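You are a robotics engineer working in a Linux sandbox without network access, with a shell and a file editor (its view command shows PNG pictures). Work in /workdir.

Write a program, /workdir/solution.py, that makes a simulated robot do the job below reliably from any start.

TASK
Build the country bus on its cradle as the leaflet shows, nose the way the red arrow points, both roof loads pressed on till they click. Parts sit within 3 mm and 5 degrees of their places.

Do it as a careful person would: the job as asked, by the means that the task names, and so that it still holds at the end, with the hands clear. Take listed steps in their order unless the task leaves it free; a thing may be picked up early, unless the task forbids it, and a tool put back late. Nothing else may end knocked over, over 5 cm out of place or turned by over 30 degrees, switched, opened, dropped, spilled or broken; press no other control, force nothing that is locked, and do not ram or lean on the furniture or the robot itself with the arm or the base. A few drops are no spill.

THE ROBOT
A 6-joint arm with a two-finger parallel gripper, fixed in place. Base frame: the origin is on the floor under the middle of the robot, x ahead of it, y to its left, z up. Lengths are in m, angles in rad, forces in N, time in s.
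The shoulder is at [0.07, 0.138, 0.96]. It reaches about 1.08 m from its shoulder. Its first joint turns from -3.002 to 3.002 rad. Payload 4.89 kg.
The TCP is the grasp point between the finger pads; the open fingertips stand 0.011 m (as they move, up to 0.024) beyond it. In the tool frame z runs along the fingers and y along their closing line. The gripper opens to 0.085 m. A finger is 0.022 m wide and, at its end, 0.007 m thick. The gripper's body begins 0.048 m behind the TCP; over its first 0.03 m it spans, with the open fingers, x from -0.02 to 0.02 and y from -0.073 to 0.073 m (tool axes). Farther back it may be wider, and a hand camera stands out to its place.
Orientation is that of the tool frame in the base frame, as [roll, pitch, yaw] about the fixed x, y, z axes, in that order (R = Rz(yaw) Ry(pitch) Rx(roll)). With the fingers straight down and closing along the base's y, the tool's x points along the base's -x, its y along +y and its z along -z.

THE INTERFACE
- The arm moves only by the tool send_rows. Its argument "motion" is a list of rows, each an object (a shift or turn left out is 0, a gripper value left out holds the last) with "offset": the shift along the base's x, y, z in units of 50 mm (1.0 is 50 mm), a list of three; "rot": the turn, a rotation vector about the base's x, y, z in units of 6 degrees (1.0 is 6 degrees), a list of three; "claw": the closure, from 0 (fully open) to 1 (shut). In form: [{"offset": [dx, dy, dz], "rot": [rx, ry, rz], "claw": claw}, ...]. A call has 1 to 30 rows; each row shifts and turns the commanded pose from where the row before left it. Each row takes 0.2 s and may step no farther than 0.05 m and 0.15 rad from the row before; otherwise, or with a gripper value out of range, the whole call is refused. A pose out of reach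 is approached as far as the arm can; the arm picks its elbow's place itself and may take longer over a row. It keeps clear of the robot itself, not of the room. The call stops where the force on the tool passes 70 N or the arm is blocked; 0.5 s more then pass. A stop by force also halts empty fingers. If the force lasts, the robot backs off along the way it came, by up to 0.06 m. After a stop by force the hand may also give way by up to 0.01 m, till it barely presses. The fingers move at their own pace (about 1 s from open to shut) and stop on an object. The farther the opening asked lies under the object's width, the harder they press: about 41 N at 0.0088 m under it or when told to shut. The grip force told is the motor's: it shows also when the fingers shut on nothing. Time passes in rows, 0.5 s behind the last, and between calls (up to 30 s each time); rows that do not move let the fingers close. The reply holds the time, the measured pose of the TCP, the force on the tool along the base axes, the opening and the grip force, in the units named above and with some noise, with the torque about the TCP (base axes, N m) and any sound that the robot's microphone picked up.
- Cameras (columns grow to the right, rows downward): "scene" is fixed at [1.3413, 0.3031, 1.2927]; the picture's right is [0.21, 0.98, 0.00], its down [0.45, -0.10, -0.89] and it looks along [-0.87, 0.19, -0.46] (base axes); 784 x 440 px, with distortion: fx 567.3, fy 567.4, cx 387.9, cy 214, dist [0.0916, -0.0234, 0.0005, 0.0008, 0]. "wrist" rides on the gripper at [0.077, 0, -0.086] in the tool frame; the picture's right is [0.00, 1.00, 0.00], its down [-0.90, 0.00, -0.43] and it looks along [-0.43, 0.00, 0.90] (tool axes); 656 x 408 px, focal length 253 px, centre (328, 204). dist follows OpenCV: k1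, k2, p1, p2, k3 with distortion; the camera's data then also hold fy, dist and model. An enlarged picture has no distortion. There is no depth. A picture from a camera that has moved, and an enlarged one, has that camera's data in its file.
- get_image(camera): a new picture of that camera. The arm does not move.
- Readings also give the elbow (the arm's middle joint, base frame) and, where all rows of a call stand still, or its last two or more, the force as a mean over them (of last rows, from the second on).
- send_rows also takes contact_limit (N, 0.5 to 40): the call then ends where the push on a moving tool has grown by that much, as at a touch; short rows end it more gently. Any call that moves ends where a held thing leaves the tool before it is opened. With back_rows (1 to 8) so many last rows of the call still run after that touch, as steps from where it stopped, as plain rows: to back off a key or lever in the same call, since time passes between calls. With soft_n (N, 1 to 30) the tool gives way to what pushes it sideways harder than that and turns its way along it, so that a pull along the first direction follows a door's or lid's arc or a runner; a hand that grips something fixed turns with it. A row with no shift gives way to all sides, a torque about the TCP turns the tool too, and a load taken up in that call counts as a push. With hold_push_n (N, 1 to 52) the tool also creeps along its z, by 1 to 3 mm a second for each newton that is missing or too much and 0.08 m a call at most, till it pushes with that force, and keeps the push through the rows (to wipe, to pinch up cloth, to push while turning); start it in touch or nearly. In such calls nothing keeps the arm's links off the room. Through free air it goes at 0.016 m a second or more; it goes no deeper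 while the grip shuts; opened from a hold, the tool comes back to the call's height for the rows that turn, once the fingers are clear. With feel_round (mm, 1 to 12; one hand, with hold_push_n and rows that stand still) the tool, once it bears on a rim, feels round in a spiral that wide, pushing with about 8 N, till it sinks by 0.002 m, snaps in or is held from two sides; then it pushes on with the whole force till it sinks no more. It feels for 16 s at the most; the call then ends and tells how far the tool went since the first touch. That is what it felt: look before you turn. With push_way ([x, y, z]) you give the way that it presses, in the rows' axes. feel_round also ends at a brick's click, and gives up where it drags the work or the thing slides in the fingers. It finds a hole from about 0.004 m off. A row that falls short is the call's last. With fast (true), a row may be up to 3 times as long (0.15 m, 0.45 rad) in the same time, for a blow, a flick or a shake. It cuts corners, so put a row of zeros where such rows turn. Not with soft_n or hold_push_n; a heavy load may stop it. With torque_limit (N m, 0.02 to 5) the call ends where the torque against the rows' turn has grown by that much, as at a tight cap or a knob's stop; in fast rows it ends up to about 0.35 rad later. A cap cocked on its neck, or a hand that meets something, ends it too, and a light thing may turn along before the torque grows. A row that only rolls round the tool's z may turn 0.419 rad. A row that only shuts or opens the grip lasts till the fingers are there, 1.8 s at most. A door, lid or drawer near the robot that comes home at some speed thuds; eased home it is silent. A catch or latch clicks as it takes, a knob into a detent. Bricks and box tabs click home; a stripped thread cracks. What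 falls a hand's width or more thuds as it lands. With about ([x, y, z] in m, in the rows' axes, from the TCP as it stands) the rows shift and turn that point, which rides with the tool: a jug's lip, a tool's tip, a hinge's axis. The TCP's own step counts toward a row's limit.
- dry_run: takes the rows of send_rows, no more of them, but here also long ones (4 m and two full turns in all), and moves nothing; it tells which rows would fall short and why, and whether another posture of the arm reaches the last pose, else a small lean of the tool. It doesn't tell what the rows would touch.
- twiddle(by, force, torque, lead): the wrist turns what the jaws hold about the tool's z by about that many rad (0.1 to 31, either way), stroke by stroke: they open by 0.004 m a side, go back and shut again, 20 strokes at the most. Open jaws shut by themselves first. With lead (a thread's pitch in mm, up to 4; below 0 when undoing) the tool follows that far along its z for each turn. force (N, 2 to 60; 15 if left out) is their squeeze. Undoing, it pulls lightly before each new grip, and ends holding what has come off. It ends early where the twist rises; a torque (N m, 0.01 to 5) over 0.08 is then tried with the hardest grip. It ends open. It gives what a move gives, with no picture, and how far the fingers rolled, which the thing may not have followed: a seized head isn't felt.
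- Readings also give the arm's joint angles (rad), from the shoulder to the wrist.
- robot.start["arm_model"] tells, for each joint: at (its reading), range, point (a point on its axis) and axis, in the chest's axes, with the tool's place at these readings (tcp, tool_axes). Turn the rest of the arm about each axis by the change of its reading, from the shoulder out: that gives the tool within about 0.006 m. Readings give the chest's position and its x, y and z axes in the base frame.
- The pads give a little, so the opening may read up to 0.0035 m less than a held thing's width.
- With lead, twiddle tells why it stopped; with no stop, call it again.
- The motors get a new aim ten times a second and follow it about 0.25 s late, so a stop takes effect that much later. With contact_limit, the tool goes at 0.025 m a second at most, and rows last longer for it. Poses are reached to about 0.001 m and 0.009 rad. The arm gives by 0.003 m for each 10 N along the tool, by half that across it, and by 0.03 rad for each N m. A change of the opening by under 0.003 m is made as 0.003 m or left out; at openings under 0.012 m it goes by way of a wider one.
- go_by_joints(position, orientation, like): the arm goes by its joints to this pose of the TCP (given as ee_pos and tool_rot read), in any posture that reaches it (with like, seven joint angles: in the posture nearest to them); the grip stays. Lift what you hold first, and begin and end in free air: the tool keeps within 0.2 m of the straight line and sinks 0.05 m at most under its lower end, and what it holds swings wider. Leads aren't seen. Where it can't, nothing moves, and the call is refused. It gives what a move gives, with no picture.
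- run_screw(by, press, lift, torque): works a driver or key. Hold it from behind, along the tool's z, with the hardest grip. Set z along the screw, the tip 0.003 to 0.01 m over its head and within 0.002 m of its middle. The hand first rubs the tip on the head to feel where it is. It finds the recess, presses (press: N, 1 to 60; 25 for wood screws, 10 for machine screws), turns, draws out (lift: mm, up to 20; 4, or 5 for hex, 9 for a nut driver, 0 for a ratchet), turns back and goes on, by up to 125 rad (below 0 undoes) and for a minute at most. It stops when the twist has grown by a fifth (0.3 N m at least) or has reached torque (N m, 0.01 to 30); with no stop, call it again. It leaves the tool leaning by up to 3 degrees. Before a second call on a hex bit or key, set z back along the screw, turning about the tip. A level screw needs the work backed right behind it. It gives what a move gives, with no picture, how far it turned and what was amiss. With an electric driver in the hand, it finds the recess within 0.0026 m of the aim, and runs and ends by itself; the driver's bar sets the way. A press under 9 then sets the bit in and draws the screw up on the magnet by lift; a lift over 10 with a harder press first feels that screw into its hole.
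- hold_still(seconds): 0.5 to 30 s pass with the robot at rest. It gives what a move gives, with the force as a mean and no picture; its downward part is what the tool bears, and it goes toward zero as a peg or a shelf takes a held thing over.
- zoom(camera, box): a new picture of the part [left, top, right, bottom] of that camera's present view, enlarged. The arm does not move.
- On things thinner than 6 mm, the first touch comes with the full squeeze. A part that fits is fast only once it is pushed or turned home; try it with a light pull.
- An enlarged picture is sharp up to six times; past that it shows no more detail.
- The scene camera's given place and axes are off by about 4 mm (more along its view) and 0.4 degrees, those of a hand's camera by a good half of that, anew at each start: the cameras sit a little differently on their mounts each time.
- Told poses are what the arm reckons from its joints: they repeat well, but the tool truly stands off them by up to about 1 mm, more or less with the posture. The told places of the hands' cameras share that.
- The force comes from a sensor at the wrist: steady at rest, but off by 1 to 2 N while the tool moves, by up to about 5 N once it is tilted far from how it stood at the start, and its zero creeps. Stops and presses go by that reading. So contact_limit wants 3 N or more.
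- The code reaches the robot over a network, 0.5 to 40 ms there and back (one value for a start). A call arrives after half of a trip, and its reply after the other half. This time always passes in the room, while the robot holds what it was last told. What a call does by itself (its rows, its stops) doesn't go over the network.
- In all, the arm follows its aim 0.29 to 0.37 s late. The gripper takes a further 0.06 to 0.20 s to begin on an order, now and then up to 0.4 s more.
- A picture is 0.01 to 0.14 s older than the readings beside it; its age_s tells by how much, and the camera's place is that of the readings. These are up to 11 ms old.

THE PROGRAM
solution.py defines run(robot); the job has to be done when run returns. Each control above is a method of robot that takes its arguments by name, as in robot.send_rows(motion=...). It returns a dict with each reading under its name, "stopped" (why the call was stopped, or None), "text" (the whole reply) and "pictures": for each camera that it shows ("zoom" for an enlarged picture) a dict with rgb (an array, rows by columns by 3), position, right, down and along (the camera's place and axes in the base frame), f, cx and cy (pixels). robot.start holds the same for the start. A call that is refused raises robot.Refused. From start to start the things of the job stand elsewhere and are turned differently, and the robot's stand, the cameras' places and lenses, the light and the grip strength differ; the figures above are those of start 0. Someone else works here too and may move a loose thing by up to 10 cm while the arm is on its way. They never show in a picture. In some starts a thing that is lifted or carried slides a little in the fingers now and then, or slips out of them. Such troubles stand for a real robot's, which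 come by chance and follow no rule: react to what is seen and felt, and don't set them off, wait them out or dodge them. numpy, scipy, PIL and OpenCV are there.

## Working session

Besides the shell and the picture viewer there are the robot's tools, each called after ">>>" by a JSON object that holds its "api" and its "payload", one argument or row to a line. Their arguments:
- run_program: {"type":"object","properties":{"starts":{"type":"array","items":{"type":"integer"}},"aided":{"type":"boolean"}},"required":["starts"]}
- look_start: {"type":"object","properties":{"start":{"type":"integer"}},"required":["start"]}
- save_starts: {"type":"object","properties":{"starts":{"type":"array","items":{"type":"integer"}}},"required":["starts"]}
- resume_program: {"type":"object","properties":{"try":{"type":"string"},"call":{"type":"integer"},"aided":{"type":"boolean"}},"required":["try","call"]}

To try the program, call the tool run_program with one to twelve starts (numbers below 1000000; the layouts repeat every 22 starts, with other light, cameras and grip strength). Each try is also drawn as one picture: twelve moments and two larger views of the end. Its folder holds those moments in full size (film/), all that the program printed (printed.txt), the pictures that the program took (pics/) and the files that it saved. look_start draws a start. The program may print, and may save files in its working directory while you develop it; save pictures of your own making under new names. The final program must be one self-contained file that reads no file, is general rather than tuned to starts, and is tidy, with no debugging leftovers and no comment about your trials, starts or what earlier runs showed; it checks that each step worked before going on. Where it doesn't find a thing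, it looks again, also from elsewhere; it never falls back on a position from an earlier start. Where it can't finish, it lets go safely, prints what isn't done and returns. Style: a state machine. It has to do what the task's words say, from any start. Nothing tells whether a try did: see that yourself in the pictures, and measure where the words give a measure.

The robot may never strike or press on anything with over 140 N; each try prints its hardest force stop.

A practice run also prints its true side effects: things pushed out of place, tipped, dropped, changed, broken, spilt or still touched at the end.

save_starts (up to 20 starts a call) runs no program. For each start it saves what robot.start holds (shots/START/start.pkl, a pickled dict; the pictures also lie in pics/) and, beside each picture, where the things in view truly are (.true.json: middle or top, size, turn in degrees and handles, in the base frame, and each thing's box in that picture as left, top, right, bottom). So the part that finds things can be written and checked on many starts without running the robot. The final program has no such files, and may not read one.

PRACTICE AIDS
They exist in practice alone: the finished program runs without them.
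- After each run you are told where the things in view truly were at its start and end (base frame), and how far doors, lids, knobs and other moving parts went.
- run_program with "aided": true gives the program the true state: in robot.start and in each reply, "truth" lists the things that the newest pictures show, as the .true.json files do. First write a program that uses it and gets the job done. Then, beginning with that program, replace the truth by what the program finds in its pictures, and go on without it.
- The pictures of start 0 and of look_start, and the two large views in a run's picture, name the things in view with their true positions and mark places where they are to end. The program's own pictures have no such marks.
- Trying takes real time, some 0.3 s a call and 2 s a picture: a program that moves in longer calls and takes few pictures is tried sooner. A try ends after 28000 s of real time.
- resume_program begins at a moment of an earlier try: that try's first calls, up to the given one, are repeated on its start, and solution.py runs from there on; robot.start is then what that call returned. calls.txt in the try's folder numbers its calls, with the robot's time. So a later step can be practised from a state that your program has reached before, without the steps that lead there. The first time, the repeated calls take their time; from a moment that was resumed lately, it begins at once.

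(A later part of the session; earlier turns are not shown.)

```bash
cd /workdir && ls && wc -l src/*.py && cat build.sh && cat tmp/dev.py && cat tmp/ev.sh
```

```text
__pycache__
build.sh
dev.py
pics
runs
shots
solution.py
src
start0
tmp
   315 src/10_geometry.py
   191 src/20_models.py
    39 src/25_hand.py
   264 src/30_vision.py
   231 src/35_finder.py
    28 src/37_stereo.py
   162 src/40_arm.py
   294 src/50_planner.py
   122 src/60_world.py
   237 src/70_eyes.py
   388 src/80_job.py
  2271 total
#!/bin/bash
# usage: build.sh [extra.py]  -> solution.py from src/*.py (+ an extra dev file)
cd /workdir
cat src/[0-9]*.py > solution.py
if [ -n "$1" ]; then printf '\n\n' >> solution.py; cat "$1" >> solution.py; fi
python3 -m py_compile solution.py && wc -l solution.py
# ---- dev only: tracing
import time as _t, os as _os
_np=np.set_printoptions(precision=2,suppress=True,linewidth=200)
def _overlay(pic,bodies,others,name):
    im=(255*(pic.rgb[:,:,::-1]/255.)**0.75).astype(np.uint8).copy()
    for b in bodies:
        m=Match(pic,b,others,MM)
        if not m.count: continue
        for u,f in zip(pic.project(m.points)[0]-0.5,m.found()): cv2.circle(im,tuple(int(round(a*8)) for a in u),8,(0,255,0) if f>0.4 else (0,0,255),-1,cv2.LINE_AA,3)
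    _os.makedirs('ov',exist_ok=True); cv2.imwrite(f'ov/{_S["n"]:04d}_{name}.jpg'.replace(' ','_'),im[::-1,::-1])
_S={'t':0,'n':0,'job':None}
def _log(*a): print(f'[{_S["t"]:6.1f} #{_S["n"]}]',*a,flush=True)
class _Spy:
    def __init__(s,r): s.r=r; s.start=r.start; s.Refused=r.Refused
    def __getattr__(s,k):
        def f(**kw):
            rep=getattr(s.r,k)(**kw); _S['n']+=1; _S['t']=rep.get('time_s',_S['t'])
            new=set(rep)-_S.setdefault('keys',set(s.start)|{'mean force','age_s'}); _S['keys']|=new
            if k=='send_rows':
                snd=[l for l in rep['text'].split('\n') if any(w in l.lower() for w in ('sound','click','thud','heard'))]
                if rep['stopped'] or snd: _log('   stop:',str(rep['stopped']).replace('the force on the tool changed by as much as was asked','touch').replace('stopped in ','').split(';')[0][:90],kw.get('contact_limit'),'F',np.array(rep['ft_force']),'w',rep['grip_width'],snd)
            return rep
        return f
def _wrap(cls,name,after):
    old=getattr(cls,name)
    def new(self,*a,**k):
        c=_t.process_time()
        try: r=old(self,*a,**k)
        except Trouble as e:
            _log(name,'TROUBLE',e); raise
        after(self,r,_t.process_time()-c,*a,**k); return r
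    new.__name__=name; setattr(cls,name,new)
def _d(A,B,F=None):
    d=difference(A,B); R=(B if F is None else F)[:3,:3]; return np.r_[d[:3]@R/MM,d[3:]@R/DEG]
def _state(name):
    def after(j,r,c,*a,**k):
        x=''
        if name=='plan' and j.leg:
            a_,g,c_=j.leg; Ta,oa=a_.tool(g); Tc,oc=c_.tool(g)
            x=f'w{a_.grips.widths[g]*1e3:.0f} c{a_.grips.costs[g]:.1f}+{a_.best[g]:.1f}+{c_.best[g]:.1f} lean {np.arccos(-Ta[2,2].clip(-1,1))/DEG:.0f}>{np.arccos(-Tc[2,2].clip(-1,1))/DEG:.0f} open {oa*1e3:.0f} seat={j.seated(j.step,c_.T)}'
        if name=='pick' and j.hold is not None: x=f'opening {j.arm.opening*1e3:.1f} of {j.hold.width*1e3:.1f}'; _S['ih']=j.hold.in_hand
        if name=='insert': x=f'{_d(j.body.T,j.hold.target,j.world.cradle.T)}'
        if name=='verify': x=f'{_d(j.body.kind.twin_near(j.body.T,j.seat(j.step)),j.seat(j.step))} q {j.body.quality:.2f}'; _overlay(_S['pic'],[j.body],j.world.bodies,'ver_'+j.body.kind.name)
        if name=='survey': x=' '.join(f'{b.kind.name}:{b.quality:.2f}' for b in j.world.bodies)+f' lacks {[k.name for k in KIT if j.world.lacks(k)]}'
        if name not in('align','carry','release','find') or (r.__name__ not in('insert','align','verify','plan')): _log(name,j.step.kind.name if j.step else '','->',r.__name__ if r else None,f'cpu {c:.1f}',x)
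        _S['job']=j
    return after
for _n in 'locate survey find plan pick carry align insert release press verify recover review finish divert make_room lower'.split():
    if hasattr(Job,_n): _wrap(Job,_n,_state(_n))
_wrap(Eyes,'calibrate',lambda e,r,c,d:_log('  mount',_d(e.arm.mount,np.eye(4)),'cradle',e.world.cradle.T[:3,3]*1e3,round(rotvec(e.world.cradle.T)[2]/DEG,2)))
_ez=Arm.enlarge
def _enl(self,*a):
    _S['pic']=_ez(self,*a); return _S['pic']
Arm.enlarge=_enl
def _insp(e,r,c,b,*a,**k):
    _log('  inspect',b.kind.name,r,f'q {b.quality:.2f}',b.middle()*1e3,'up',b.T[2,:3],f'cpu {c:.1f}')
    _overlay(_S['pic'],[b],e.world.bodies,'insp_'+b.kind.name)
_wrap(Eyes,'inspect',_insp)
def _meas(e,r,c,b,*a,**k):
    j=_S['job']
    _log('  held',f'q {b.quality:.2f}',_d(inverse(e.arm.T)@b.T,_S['ih'],np.eye(4)),'slip',_S['pic'].shot.slip[:3]*1e3,f'cpu {c:.1f}')
    _overlay(_S['pic'],[b]+e.world.built,e.world.bodies,'held_'+b.kind.name)
_wrap(Eyes,'measure_held',_meas)
def _rev(e,r,c):
    for b,(T,col,seen) in r.items(): _log('  review',b.kind.name,_d(b.kind.twin_near(T,b.T),b.T),f'col {col:.2f} seen {seen:.2f}')
    _overlay(_S['pic'],[Body(b.kind,v[0]) for b,v in r.items()],[],'review')
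_wrap(Eyes,'look_over_bus',_rev)
_wrap(World,'forget',lambda w,r,c,b:_log('  forget',b.kind.name,b.middle()*1e3))
_wrap(Eyes,'track_down',lambda e,r,c,k,everywhere:_log('  track_down',k.name,everywhere,'lacks',e.world.lacks(k),f'cpu {c:.1f}'))
def run(robot):
    Job(_Spy(robot)).run()
#!/bin/bash
# events only
f=$1/log.txt; [ -f $f ] || f=$1/printed.txt
grep -v -e 'is in place' -e 'touch 5.0' -e '  review' -e 'pick .*-> carry' -e '-> accept' -e 'insert .*-> release' -e '^[a-z_]*: ' -e 'mount' $f | awk '
/ held q/ { if (match($0,/q [0-9.]+ \[[^]]*\]/)) { s=substr($0,RSTART+2,RLENGTH-2); gsub(/[\[\]]/," ",s); split(s,a," "); m=0; for(i=2;i<=7;i++){v=a[i]<0?-a[i]:a[i]; if(v>m)m=v}; if (a[1]<0.4||m>2) print; } next }
/ plan .*seat=True/ { if ($0 ~ /lean [0-3]?[0-9]>[0-3]?[0-9] /) next }
/ inspect .* True q 0.[6-9]/ { if (!t) next }
{ t=($0 ~ /TROUBLE|track_down|recover|forget/); print }' | cut -c1-${2:-170}
```

```bash
cd /workdir && cat src/00*.py src/10_geometry.py src/20_models.py src/25_hand.py
```

```text
"""Builds the toy country bus on its cradle.

Every part has a small solid model. The wrist camera finds the parts by matching these models
to its pictures, a planner picks grips that are clear and in reach at both ends of the carry,
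and each part is measured in the hand against its seat before it is pushed home by feel.
The job itself is the state machine in class Job at the end of the file.

Lengths are in m and poses are 4 x 4 matrices; only the models are written in mm.
"""
import contextlib
import copy
import itertools
from dataclasses import dataclass

import cv2
import numpy as np
from scipy import ndimage
from scipy.spatial import ConvexHull, cKDTree
from scipy.spatial.transform import Rotation

MM = 0.001
DEG = np.pi / 180
X, Y, Z = np.eye(3)


# ---------------------------------------------------------------- poses

def unit(v):
    return v / np.maximum(np.linalg.norm(v, axis=-1, keepdims=True), 1e-12)


def turn(rotvec):
    return cv2.Rodrigues(np.asarray(rotvec, float))[0]


def rotvec(R):
    return Rotation.from_matrix(R[:3, :3]).as_rotvec()


def pose(p=(0, 0, 0), R=None):
    T = np.eye(4)
    T[:3, 3] = p
    if R is not None:
        T[:3, :3] = R
    return T


def inverse(T):
    return pose(-T[:3, :3].T @ T[:3, 3], T[:3, :3].T)


def apply(T, points):
    return points @ T[:3, :3].T + T[:3, 3]


def shifted(T, shift):
    return pose(T[:3, 3] + shift, T[:3, :3])


def nudged(T, delta):
    """T moved by delta: a shift and a turn about its own origin, both in base axes."""
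    return pose(T[:3, 3] + delta[:3], turn(delta[3:]) @ T[:3, :3])


def difference(A, B):
    """The delta that takes pose B to pose A."""
    return np.r_[A[:3, 3] - B[:3, 3], rotvec(A[:3, :3] @ B[:3, :3].T)]


def align(a, b):
    """The smallest rotation that takes direction a to direction b."""
    axis = np.cross(a, b)
    if np.linalg.norm(axis) < 1e-9:
        axis = np.cross(a, X if abs(a[0]) < 0.9 else Y)
    return turn(unit(axis) * np.arccos(np.clip(np.dot(a, b), -1, 1)))


def norm(v):
    return float(np.linalg.norm(v))


# ---------------------------------------------------------------- solid models

class Solid:
    """A convex piece of a model, given by its corners (m)."""

    def __init__(self, corners, colour, rounded=False):
        self.corners, self.colour, self.rounded = np.asarray(corners, float), colour, rounded
        hull = ConvexHull(self.corners)
        _, first, face = np.unique(np.round(hull.equations, 6) + 0.0, axis=0,
                                   return_index=True, return_inverse=True)
        self.hull, self.face, self.planes = hull, face.ravel(), hull.equations[first]
        self.low, self.high = self.corners.min(0), self.corners.max(0)
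        self.centre = (self.low + self.high) / 2
        self.radius = np.linalg.norm(self.corners - self.centre, axis=1).max()

    def depth(self, points):
        """How far the points lie outside (negative: inside)."""
        return (points @ self.planes[:, :3].T + self.planes[:, 3]).max(1)

    def hides(self, eye, points):
        """Which of the points this piece hides from the eye."""
        start = self.planes[:, :3] @ eye + self.planes[:, 3] + 0.12 * MM
        rate = (points - eye) @ self.planes[:, :3].T
        rate[np.abs(rate) < 1e-12] = 1e-12
        t = -start / rate
        enter = np.where(rate < 0, t, 0).max(1)
        leave = np.where(rate > 0, t, 1).min(1)
        return enter < leave

    def edges(self):
        """Each edge as its two ends and the normals of the two faces that meet in it."""
        for i, neighbours in enumerate(self.hull.neighbors):
            for k, j in enumerate(neighbours):
                if i < j and self.face[i] != self.face[j]:
                    a, b = self.corners[np.delete(self.hull.simplices[i], k)]
                    yield a, b, self.planes[self.face[i], :3], self.planes[self.face[j], :3]

    def skin(self, step):
        """Points spread over the faces, with their normals."""
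        for plane in self.planes:
            normal = plane[:3]
            u = unit(np.cross(normal, X if abs(normal[0]) < 0.7 else Y))
            axes = np.array([u, np.cross(normal, u)])
            flat = self.corners[np.abs(self.corners @ normal + plane[3]) < 1e-6] @ axes.T
            if np.ptp(flat, axis=0).prod() < step * step / 2:
                continue
            grid = np.array(list(itertools.product(*map(spread, flat.min(0), flat.max(0), [step] * 2))))
            points = grid @ axes - plane[3] * normal
            points = points[self.depth(points) < 1e-6]
            yield points, np.tile(normal, (len(points), 1))


def spread(low, high, step):
    """The middles of equal cells of about that step between low and high."""
    n = max(1, int(round((high - low) / step)))
    return low + (np.arange(n) + 0.5) * (high - low) / n


def spans(*sizes):
    """Each size as (low, high); a single number stands for a span that is centred on zero."""
    return [(-s / 2, s / 2) if np.isscalar(s) else tuple(sorted(s)) for s in sizes]


def box(x, y, z, colour, top=0.0, foot=0.0, rounded=0.0):
    """A block in mm, chamfered round its top or foot, or with all its edges rounded."""
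    bounds, corners = np.array(spans(x, y, z), float), []
    for corner in itertools.product(*bounds):
        inward = np.sign(bounds.mean(1) - corner)
        if rounded:
            corners += [corner + inward * rounded * (1 - axis) for axis in (X, Y, Z)]
        else:
            corners += [corner + inward * (foot if inward[2] > 0 else top) * axes for axes in (X + Y, Z)]
    return [Solid(np.unique(corners, axis=0) * MM, colour, bool(rounded))]


def pocketed(x, y, z, colour, pockets):
    """A block with square pockets (each three spans) cut from it, as a list of plain blocks."""
    blocks = [spans(x, y, z)]
    for pocket in pockets:
        pocket, rest = spans(*pocket), []
        for block in blocks:
            if any(b[1] <= p[0] or b[0] >= p[1] for b, p in zip(block, pocket)):
                rest.append(block)
                continue
            for k in (2, 1, 0):
                (low, high), (start, end) = block[k], pocket[k]
                for span in ((low, start), (end, high)):
                    if span[1] > span[0]:
                        rest.append(block[:k] + [span] + block[k + 1:])
                block = block[:k] + [(max(low, start), min(high, end))] + block[k + 1:]
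        blocks = rest
    return [solid for block in blocks for solid in box(*block, colour)]


class Lathe:
    """A turned piece: its outline is a list of (height, radius) in mm along the axis."""

    def __init__(self, outline, colour, axis=Z, at=(0, 0, 0), rounded=False):
        self.outline, self.colour, self.rounded = np.array(outline, float) * MM, colour, rounded
        self.frame = pose(np.array(at, float) * MM, align(Z, axis))
        self.bands = [(a, b) for a, b in zip(self.outline, self.outline[1:]) if b[0] > a[0]]

    def ring(self, height, radius, count):
        angles = (np.arange(count) + 0.5) * 2 * np.pi / count
        out = np.c_[np.cos(angles), np.sin(angles), np.zeros(count)]
        return apply(self.frame, out * radius + Z * height), out @ self.frame[:3, :3].T

    def solids(self):
        return [Solid(np.vstack([self.ring(*a, 16)[0], self.ring(*b, 16)[0]]), self.colour)
                for a, b in self.bands]

    def rims(self, step):
        """Samples of the circular edges: points, tangents and the two faces' normals."""
        axis = self.frame[:3, 2]
        closed = np.vstack([[self.outline[0, 0], 0], self.outline, [self.outline[-1, 0], 0]])
        slopes = unit(np.diff(closed, axis=0))
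        for (height, radius), before, after in zip(self.outline, slopes, slopes[1:]):
            points, out = self.ring(height, radius, max(10, int(2 * np.pi * radius / step)))
            yield (points, np.cross(axis, out),
                   out * before[0] - axis * before[1], out * after[0] - axis * after[1])

    def limbs(self, eye, step):
        """Samples of the outline that the eye sees along the sides: points and tangents."""
        eye = apply(inverse(self.frame), eye)
        away, bearing = np.hypot(eye[0], eye[1]), np.arctan2(eye[1], eye[0])
        for (h0, r0), (h1, r1) in self.bands:
            slope = (r1 - r0) / (h1 - h0)
            cosine = (r0 + slope * (eye[2] - h0)) / max(away, 1e-9)
            if abs(cosine) >= 1:
                continue
            h = spread(h0, h1, step / np.hypot(1, slope))[:, None]
            for angle in bearing + np.arccos(cosine) * np.array([-1, 1]):
                out = np.array([np.cos(angle), np.sin(angle), 0])
                points = apply(self.frame, out * (r0 + slope * (h - h0)) + Z * h)
                yield points, np.tile(self.frame[:3, :3] @ unit(Z + slope * out), (len(h), 1))


@dataclass
class Print:
    """A flat convex mark on a face: its corners in mm, the face's normal and its colour."""
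    corners: list
    normal: np.ndarray
    colour: str


class Model:
    """A rigid shape with samples of its edges and of its surface."""

    def __init__(self, pieces, step=2.0):
        self.step = step * MM
        self.lathes = [p for p in pieces if isinstance(p, Lathe)]
        blocks = [p for p in pieces if isinstance(p, Solid)]
        prints = [p for p in pieces if isinstance(p, Print)]
        self.solids = blocks + [s for lathe in self.lathes for s in lathe.solids()]
        corners = np.vstack([s.corners for s in self.solids])
        self.corners = corners[ConvexHull(corners).vertices]
        self.centre = (corners.min(0) + corners.max(0)) / 2
        self.radius = np.linalg.norm(corners - self.centre, axis=1).max()
        self._sample_edges(blocks, prints)
        self._sample_skin(prints)

    def colour_at(self, points):
        colours = np.full(len(points), "", "U8")
        for solid in self.solids:
            colours[solid.depth(points) < 0] = solid.colour
        return colours

    def _line(self, a, b, *normals):
        points = a + spread(0, 1, self.step / norm(b - a))[:, None] * (b - a)
        return [points] + [np.tile(v, (len(points), 1)) for v in (unit(b - a), *normals)]

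    def _sample_edges(self, blocks, prints):
        rows, probe = [], 0.25 * MM
        for piece in blocks + self.lathes:
            if isinstance(piece, Lathe):
                lines = list(piece.rims(self.step))
            else:
                lines = [self._line(*e) for e in piece.edges() if norm(e[0] - e[1]) > self.step]
            p, tangent, a, b = (np.vstack(column) for column in zip(*lines))
            cosine = (a * b).sum(1, keepdims=True)
            over_a = self.colour_at(p + probe * (a - unit(b - a * cosine)))
            over_b = self.colour_at(p + probe * (b - unit(a - b * cosine)))
            open_corner = self.colour_at(p + probe * (a + b)) == ""
            flush = open_corner & ((over_a == piece.colour) | (over_b == piece.colour))
            keep = ((over_a == "") | (over_b == "")) & ~flush
            rows.append(np.c_[p, tangent, a, b, np.full(len(p), piece.rounded)][keep])
        for mark in prints:
            corners = np.array(mark.corners, float) * MM
            for a, b in zip(corners, np.roll(corners, 1, 0)):
                line = self._line(a, b, mark.normal, mark.normal)
                rows.append(np.c_[np.hstack(line), np.zeros(len(line[0]))])
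        self.edge_rows = np.vstack(rows)

    def _sample_skin(self, prints):
        rows = [(p, n, np.full(len(p), s.colour, "U8")) for s in self.solids for p, n in s.skin(1.5 * self.step)]
        points, normals, colours = (np.concatenate(column) for column in zip(*rows))
        for mark in prints:
            corners = np.array(mark.corners, float) * MM
            slab = Solid(np.vstack([corners - mark.normal * MM, corners + mark.normal * MM]), mark.colour)
            colours[slab.depth(points) < 0] = mark.colour
        bare = self.colour_at(points + normals * 0.2 * MM) == ""
        self.skin, self.skin_normals, self.skin_colours = points[bare], normals[bare], colours[bare]
        self.cloud = np.vstack([self.skin, self.edge_rows[::2, :3]])
        self.colours = sorted(set(self.skin_colours))
        self.area = len(self.skin) * (1.5 * self.step) ** 2

    def outline(self, eye):
        """The edge samples that face the eye: points, tangents and whether they are on the rim."""
        rows = self.edge_rows
        view = unit(eye - rows[:, :3])
        a, b = (view * rows[:, 6:9]).sum(1), (view * rows[:, 9:12]).sum(1)
        rim = np.minimum(a, b) < 0.05
        keep = (np.maximum(a, b) > 0.05) & (rim | (rows[:, 12] == 0))
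        points, tangents, rims = [rows[keep, :3]], [rows[keep, 3:6]], [rim[keep]]
        for lathe in self.lathes:
            for p, tangent in lathe.limbs(eye, self.step):
                points.append(p)
                tangents.append(tangent)
                rims.append(np.ones(len(p), bool))
        return np.vstack(points), np.vstack(tangents), np.concatenate(rims)


def hidden_by(solids, T, eye, points):
    """Which of the points the solids, standing at pose T, hide from the eye."""
    back = inverse(T)
    eye, points = apply(back, eye), apply(back, points)
    rays = unit(points - eye)
    hidden = np.zeros(len(points), bool)
    for solid in solids:
        to = solid.centre - eye
        near = np.flatnonzero((to @ to - (rays @ to) ** 2 < solid.radius ** 2) & ~hidden)
        if len(near):
            hidden[near] = solid.hides(eye, points[near])
    return hidden


# ---------------------------------------------------------------- the kit

def pair(make):
    """The pieces that make(side) gives for both sides."""
    return [piece for side in (-1, 1) for piece in make(side)]


def patch(x, y, z, normal, colour):
    """A rectangular print; its span along the normal is a single place."""
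    corners = [[x, b, c] for b, c in ((y[0], z[0]), (y[1], z[0]), (y[1], z[1]), (y[0], z[1]))] if normal[0] else \
              [[a, y, c] for a, c in ((x[0], z[0]), (x[1], z[0]), (x[1], z[1]), (x[0], z[1]))]
    return [Print(corners, normal, colour)]


def turns(axis, count, about=(0, 0, 0)):
    """The poses that split a full turn about the axis into equal steps."""
    about = np.array(about, float) * MM
    return [pose(about - R @ about, R) for R in (turn(axis * 2 * np.pi * k / count) for k in range(count))]


@dataclass
class Site:
    """Two faces that the fingers can take: their middle (mm), normal, distance (mm) and a cost."""
    at: tuple
    axis: np.ndarray
    width: float
    cost: float = 0.0
    curved: bool = False


class Kind:
    """A sort of thing: its shape, the colours that give it away, its symmetries and its grip sites.

    Where it looks much the same both ways round, telling gives the lines of sight that settle it.
    """

    def __init__(self, name, pieces, keys, twins=(np.eye(4),), sites=(), step=2.0, count=1, telling=()):
        self.name, self.keys, self.sites, self.count, self.telling = name, keys.split(), sites, count, telling
        self.model, self.twins = Model(pieces, step), np.array(twins)
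        self.rests = self._rests() if sites else [np.eye(4)]

    def _rests(self):
        """The poses in which it can lie on a table at height zero."""
        hull, weight = Solid(self.model.corners, ""), self.model.skin.mean(0)
        rests = []
        for plane in sorted(hull.planes, key=lambda plane: -np.abs(plane[:3]).max()):
            down = plane[:3]
            foot = weight - (weight @ down + plane[3]) * down
            around = foot + 1.5 * MM * np.array([T[:3, :2] @ [1, 0] for T in turns(Z, 8)]) @ align(Z, down).T
            known = any((self.twins[:, :3, :3] @ down @ -rest[2, :3]).max() > np.cos(14 * DEG) for rest in rests)
            if hull.depth(around).max() < 0.01 * MM and not known and norm(foot - weight) < 45 * MM:
                rests.append(pose(-Z * plane[3], align(down, -Z)))
        return rests

    def wobble(self, T):
        """A cost for leaving the thing at this pose on a table: high if it rolls or tips easily."""
        corners, weight = apply(T, self.model.corners), apply(T, self.model.skin.mean(0))
        foot = corners[corners[:, 2] < corners[:, 2].min() + 0.3 * MM]
        sides = ConvexHull(foot[:, :2], qhull_options="QJ").equations
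        tipping = -(sides[:, :2] @ weight[:2] + sides[:, 2]).max() / (weight[2] - foot[0, 2])
        return 4 * max(0.0, 1 - tipping / 0.3)

    def twin_near(self, T, other):
        """Of the poses that look the same as T, the one that is turned least from the other."""
        twins = T @ self.twins
        best = twins[np.argmax((twins[:, :3, :3] * other[:3, :3]).sum((1, 2)))]
        if len(twins) < ROUND:
            return best
        axis = best[:3, :3] @ unit(rotvec(self.twins[1]))
        return pose(best[:3, 3], turn(axis * (difference(other, best)[3:] @ axis)) @ best[:3, :3])


def round_twins(axis, flip=None):
    flips = [np.eye(4)] if flip is None else turns(flip, 2)
    return [F @ T for F in flips for T in turns(axis, ROUND)]


ROUND = 24

CRADLE = Kind(
    "cradle",
    box(270, 110, (0, 10), "wood", rounded=0.8) + box(210, 28, (9, 26), "wood", rounded=0.6)
    + box(60, 14, (24, 32), "wood", top=1.3)
    + [Print([(35, -46.2, 10), (80.6, -46.2, 10), (80.6, -39.8, 10), (35, -39.8, 10)], Z, "red"),
       Print([(80.6, -52, 10), (105.1, -43, 10), (80.6, -34, 10)], Z, "red")]
    + [Lathe([(9, 3.2), (10.5, 3.2)], "silver", at=(x, y, 0)) for x in (-126, 126) for y in (-46, 46)],
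    "wood", step=4)

RACK = Kind(
    "rack",
    pocketed((-17, 142.6), 64, (0, 15.6), "wood",
             [((x - 7.1, x + 7.1), width, (6, 40)) for x, width in ((0, 50), (70.2, 50), (124, 36))]),
    "wood", step=4)

CHASSIS = Kind(
    "chassis",
    box(230, 35, (0, 6.8), "black") + box((-115, -71.7), 35, (6.8, 30.8), "black", top=1.3)
    + box((-64.4, 81.5), 35, (6.8, 30.8), "black", top=1.3)
    + pocketed((88.9, 115), 35, (6.8, 30.8), "black", [((97, 120), 17.5, (11.5, 21))])
    + box((-56, -6), 16, (28, 36), "wood", top=1.3) + box((64.5, 79.5), 23, (28, 36), "wood", top=1.3),
    "black", step=3,
    sites=[Site((x, 0, 21), Y, 35, abs(x) / 40) for x in (-40, -20, 0, 20, 40)] + [Site((20, 0, 15.4), Z, 30.8)])

WHEEL_SET = Kind(
    "wheel set",
    [Lathe([(-19, 3), (19, 3)], "silver", Y)]
    + pair(lambda s: [Lathe([(19, 17.9), (21, 19.9), (27, 19.9), (29, 17.9)], "black", s * Y),
                      Lathe([(18.85, 10.1), (29.15, 10.1)], "yellow", s * Y)]),
    "black", round_twins(Y, X), count=2,
    sites=[Site((0, 0, 0), Y, 58), Site((0, 24, 0), X, 39.8, 1.5, True)])

BUMPER = Kind(
    "bumper",
    box((0, 8.2), 56, (0, 14), "silver", rounded=1.0) + box((-17, 2), 14.2, (0, 7.8), "wood", rounded=0.6),
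    "wood silver", step=1.5,
    sites=[Site((4.1, 0, 7), Y, 56), Site((4.1, 0, 7), Z, 14, 0.5), Site((4.1, 19.5, 7), X, 8.2, 1.0),
           Site((4.1, -19.5, 7), X, 8.2, 1.0)])

BONNET = Kind(
    "bonnet",
    box(54, 40, (0, 27.8), "red") + pair(lambda s: box((-24, 22), (20.5 * s, 29 * s), (0, 7.4), "yellow", rounded=1.9))
    + patch(27, (-9.4, 9.4), (2.2, 23), X, "black"),
    "red", telling=(X, -X),
    sites=[Site((0, 0, 19), Y, 40), Site((0, 0, 16), X, 54, 0.3), Site((0, 0, 14), Z, 27.8, 0.5)])

BODY = Kind(
    "body",
    box(178, 58, (0, 9.4), "blue")
    + pair(lambda s: [piece for a, b in ((11.5, 30.5), (53.5, 72.6), (85.4, 89))
                      for piece in box((a * s, b * s), 52, (9.4, 19.2), "blue", top=1.3)])
    + pair(lambda s: box(175, (23.6 * s, 27 * s), (9.4, 19.2), "blue", top=1.3)
           + box(178, (25.1 * s, 29 * s), (9.4, 30), "blue", rounded=0.5)
           + [mark for z in (2, 25.2) for mark in patch((-86, 86), 29 * s, (z, z + 2), s * Y, "any")]
           + [Print([(34.4 * k + x, 29 * s, 14.5 + z) for x, z in ((-17, 0), (0, -8.9), (17, 0), (0, 8.9))], s * Y, "any")
              for k in range(-2, 3)]),
    "blue", turns(Z, 2), step=3,
    sites=[Site((x, 0, 19), Y, 58, x / 30) for x in (0, 15, 30, 45)]
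    + [Site((x, y, 17), X, width, cost) for x, width, cost in ((0, 61, 1.2), (71.25, 35.5, 2.0)) for y in (-5, 5)]
    + [Site((0, 0, 15), Z, 30, 2.0)])

BENCH = Kind(
    "bench",
    box(22, 46, (0, 18.4), "orange", rounded=0.6) + box((-11, -5.4), 46, (17, 42), "orange", rounded=0.6),
    "orange", count=3,
    sites=[Site((-8.2, 0, 31), X, 5.6, 0.2), Site((-8.2, 0, 32), Y, 46), Site((-2, 0, 12), Y, 46),
           Site((0, 0, 10), X, 22, 0.3), Site((-8.2, 0, 21), Z, 42, 1.0)])

PANEL_SITES = [Site((0, 0, 54), Y, 46), Site((0, 0, 56), X, 12, 0.1), Site((0, 0, 42), Y, 46, 0.3),
               Site((0, 0, 30), Y, 46, 0.6), Site((0, 0, 34), Z, 68, 1.0)]

WINDSCREEN = Kind(
    "windscreen",
    box(12, 46, (0, 68), "yellow", top=1.3, foot=0.8)
    + pair(lambda s: pair(lambda t: patch(6 * s, (1.3 * t, 19.4 * t), (34.2, 57.2), s * X, "any"))),
    "yellow", turns(Z, 2), sites=PANEL_SITES)

TAIL_BOARD = Kind(
    "tail board",
    box(12, 46, (0, 68), "green", top=1.3, foot=0.8) + patch(-6, (-21, 21), (48.3, 60.3), -X, "any")
    + [Lathe([(5, 3.5), (22, 3.5), (23, 2.5)], "wood", -X, (0, 0, 28.1))],
    "green", sites=PANEL_SITES)

SPARE_WHEEL = Kind(
    "spare wheel",
    [Lathe([(-6, 15.9), (6, 15.9)], "black", X), Lathe([(-6.2, 9.1), (6.2, 9.1)], "yellow", X),
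     Lathe([(-6.3, 4.1), (6.3, 4.1)], "any", X)],
    "black", round_twins(X, Z), step=1.5,
    sites=[Site((0, 0, 0), Y, 31.8, 0, True), Site((0, 0, 0), X, 12.4, 0.5)])

ROOF = Kind(
    "roof",
    box(188, 58, (0, 11.5), "cream") + box((82.3, 88), 47, (10.5, 25.5), "red", rounded=0.8)
    + pair(lambda s: box((-90, 70), (24 * s, 28 * s), (10.5, 17.4), "red", rounded=0.6))
    + [Lathe([(10.5, r), (20.4, r), (21.4, r - 0.9)], "wood", at=(x, 0, 0)) for x, r in ((-40, 4.9), (30, 2.9))],
    "cream", step=3,
    sites=[Site((x, 0, 7), Y, 58, abs(x) / 30) for x in (-45, -30, -15, 0, 15, 30, 45)])

SACK = Kind(
    "sack",
    [Lathe([(0, 15.7), (3, 17.9), (10, 18.3), (18, 18), (24, 14.1), (27.5, 11.2), (29, 6.3), (33.5, 9)], "tan", rounded=True),
     Lathe([(8.5, 18.35), (12.5, 18.35)], "green")],
    "tan green", round_twins(Z), step=1.5, sites=[Site((0, 0, 12), Y, 36, 0, True)])

CHURN = Kind(
    "churn",
    [Lathe([(0, 13), (20, 13), (28.6, 6.9), (32, 6.9)], "silver", rounded=True), Lathe([(32, 10), (35, 10)], "silver")],
    "silver", round_twins(Z), step=1.5, sites=[Site((0, 0, 12), Y, 26, 0, True)])

KIT = [CHASSIS, BODY, ROOF, BENCH, BONNET, WINDSCREEN, TAIL_BOARD, WHEEL_SET, SPARE_WHEEL, SACK, BUMPER, CHURN]


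# ---------------------------------------------------------------- the hand's shape

FULL_OPENING = 85 * MM
LENS = pose((0.077, 0, -0.086), np.array([Y, unit(np.array([-0.903, 0, -0.43])), unit(np.array([-0.43, 0, 0.903]))]).T)


def tip_reach(opening):
    """How far the fingertips stand beyond the TCP; they swing on 57 mm links."""
    return 24.2 * MM - 57 * MM + np.sqrt((57 * MM) ** 2 - (opening / 2 - 6 * MM) ** 2)


class HandShape:
    """The gripper's convex pieces in the tool frame at one opening."""
    known = {}

    def __init__(self, opening):
        w, e = opening / 2 / MM, tip_reach(opening) / MM
        sections = [(11, [(w, e), (w + 7, e), (w + 7, e - 38), (w, e - 38)]),
                    (8, [(w + 7, e - 5), (w + 13, e - 6), (w + 15, e - 38), (w + 7, e - 38)]),
                    (14, [(w + 1, e - 38), (w + 16, e - 33), (w + 36, e - 43), (w + 39, e - 60), (w + 1, e - 60)]),
                    (20, [(w + 1, e - 40), (w + 20, e - 40), (w + 39, e - 56), (75, -75), (75, -105), (6, -105), (6, -80)])]
        sides = [[Solid(np.array([(x, side * y, z) for x in (-half, half) for y, z in section]) * MM, "black")
                  for side in (-1, 1)] for half, section in sections]
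        self.solids = [s for pair in sides for s in pair] + box(40, 50, (-105, -48), "black")
        housing = (Lathe([(-185, 41), (-78, 41)], "black").solids()
                   + box((-54, -25), 40, (-135, -72), "black")
                   + box((25, 112), 42, (-130, -72), "black"))
        self.half = [s for s in self.solids + housing if s.high[1] > 0]
        self.corners = np.vstack([s.corners for s in self.solids + housing])
        self.centre, self.radius = np.array([0, 0, -0.05]), 0.11

    @classmethod
    def at(cls, opening):
        key = int(round(np.clip(opening, 0, FULL_OPENING) / MM))
        if key not in cls.known:
            cls.known[key] = cls(key * MM)
        return cls.known[key]cat: 'src/00*.py': No such file or directory
```

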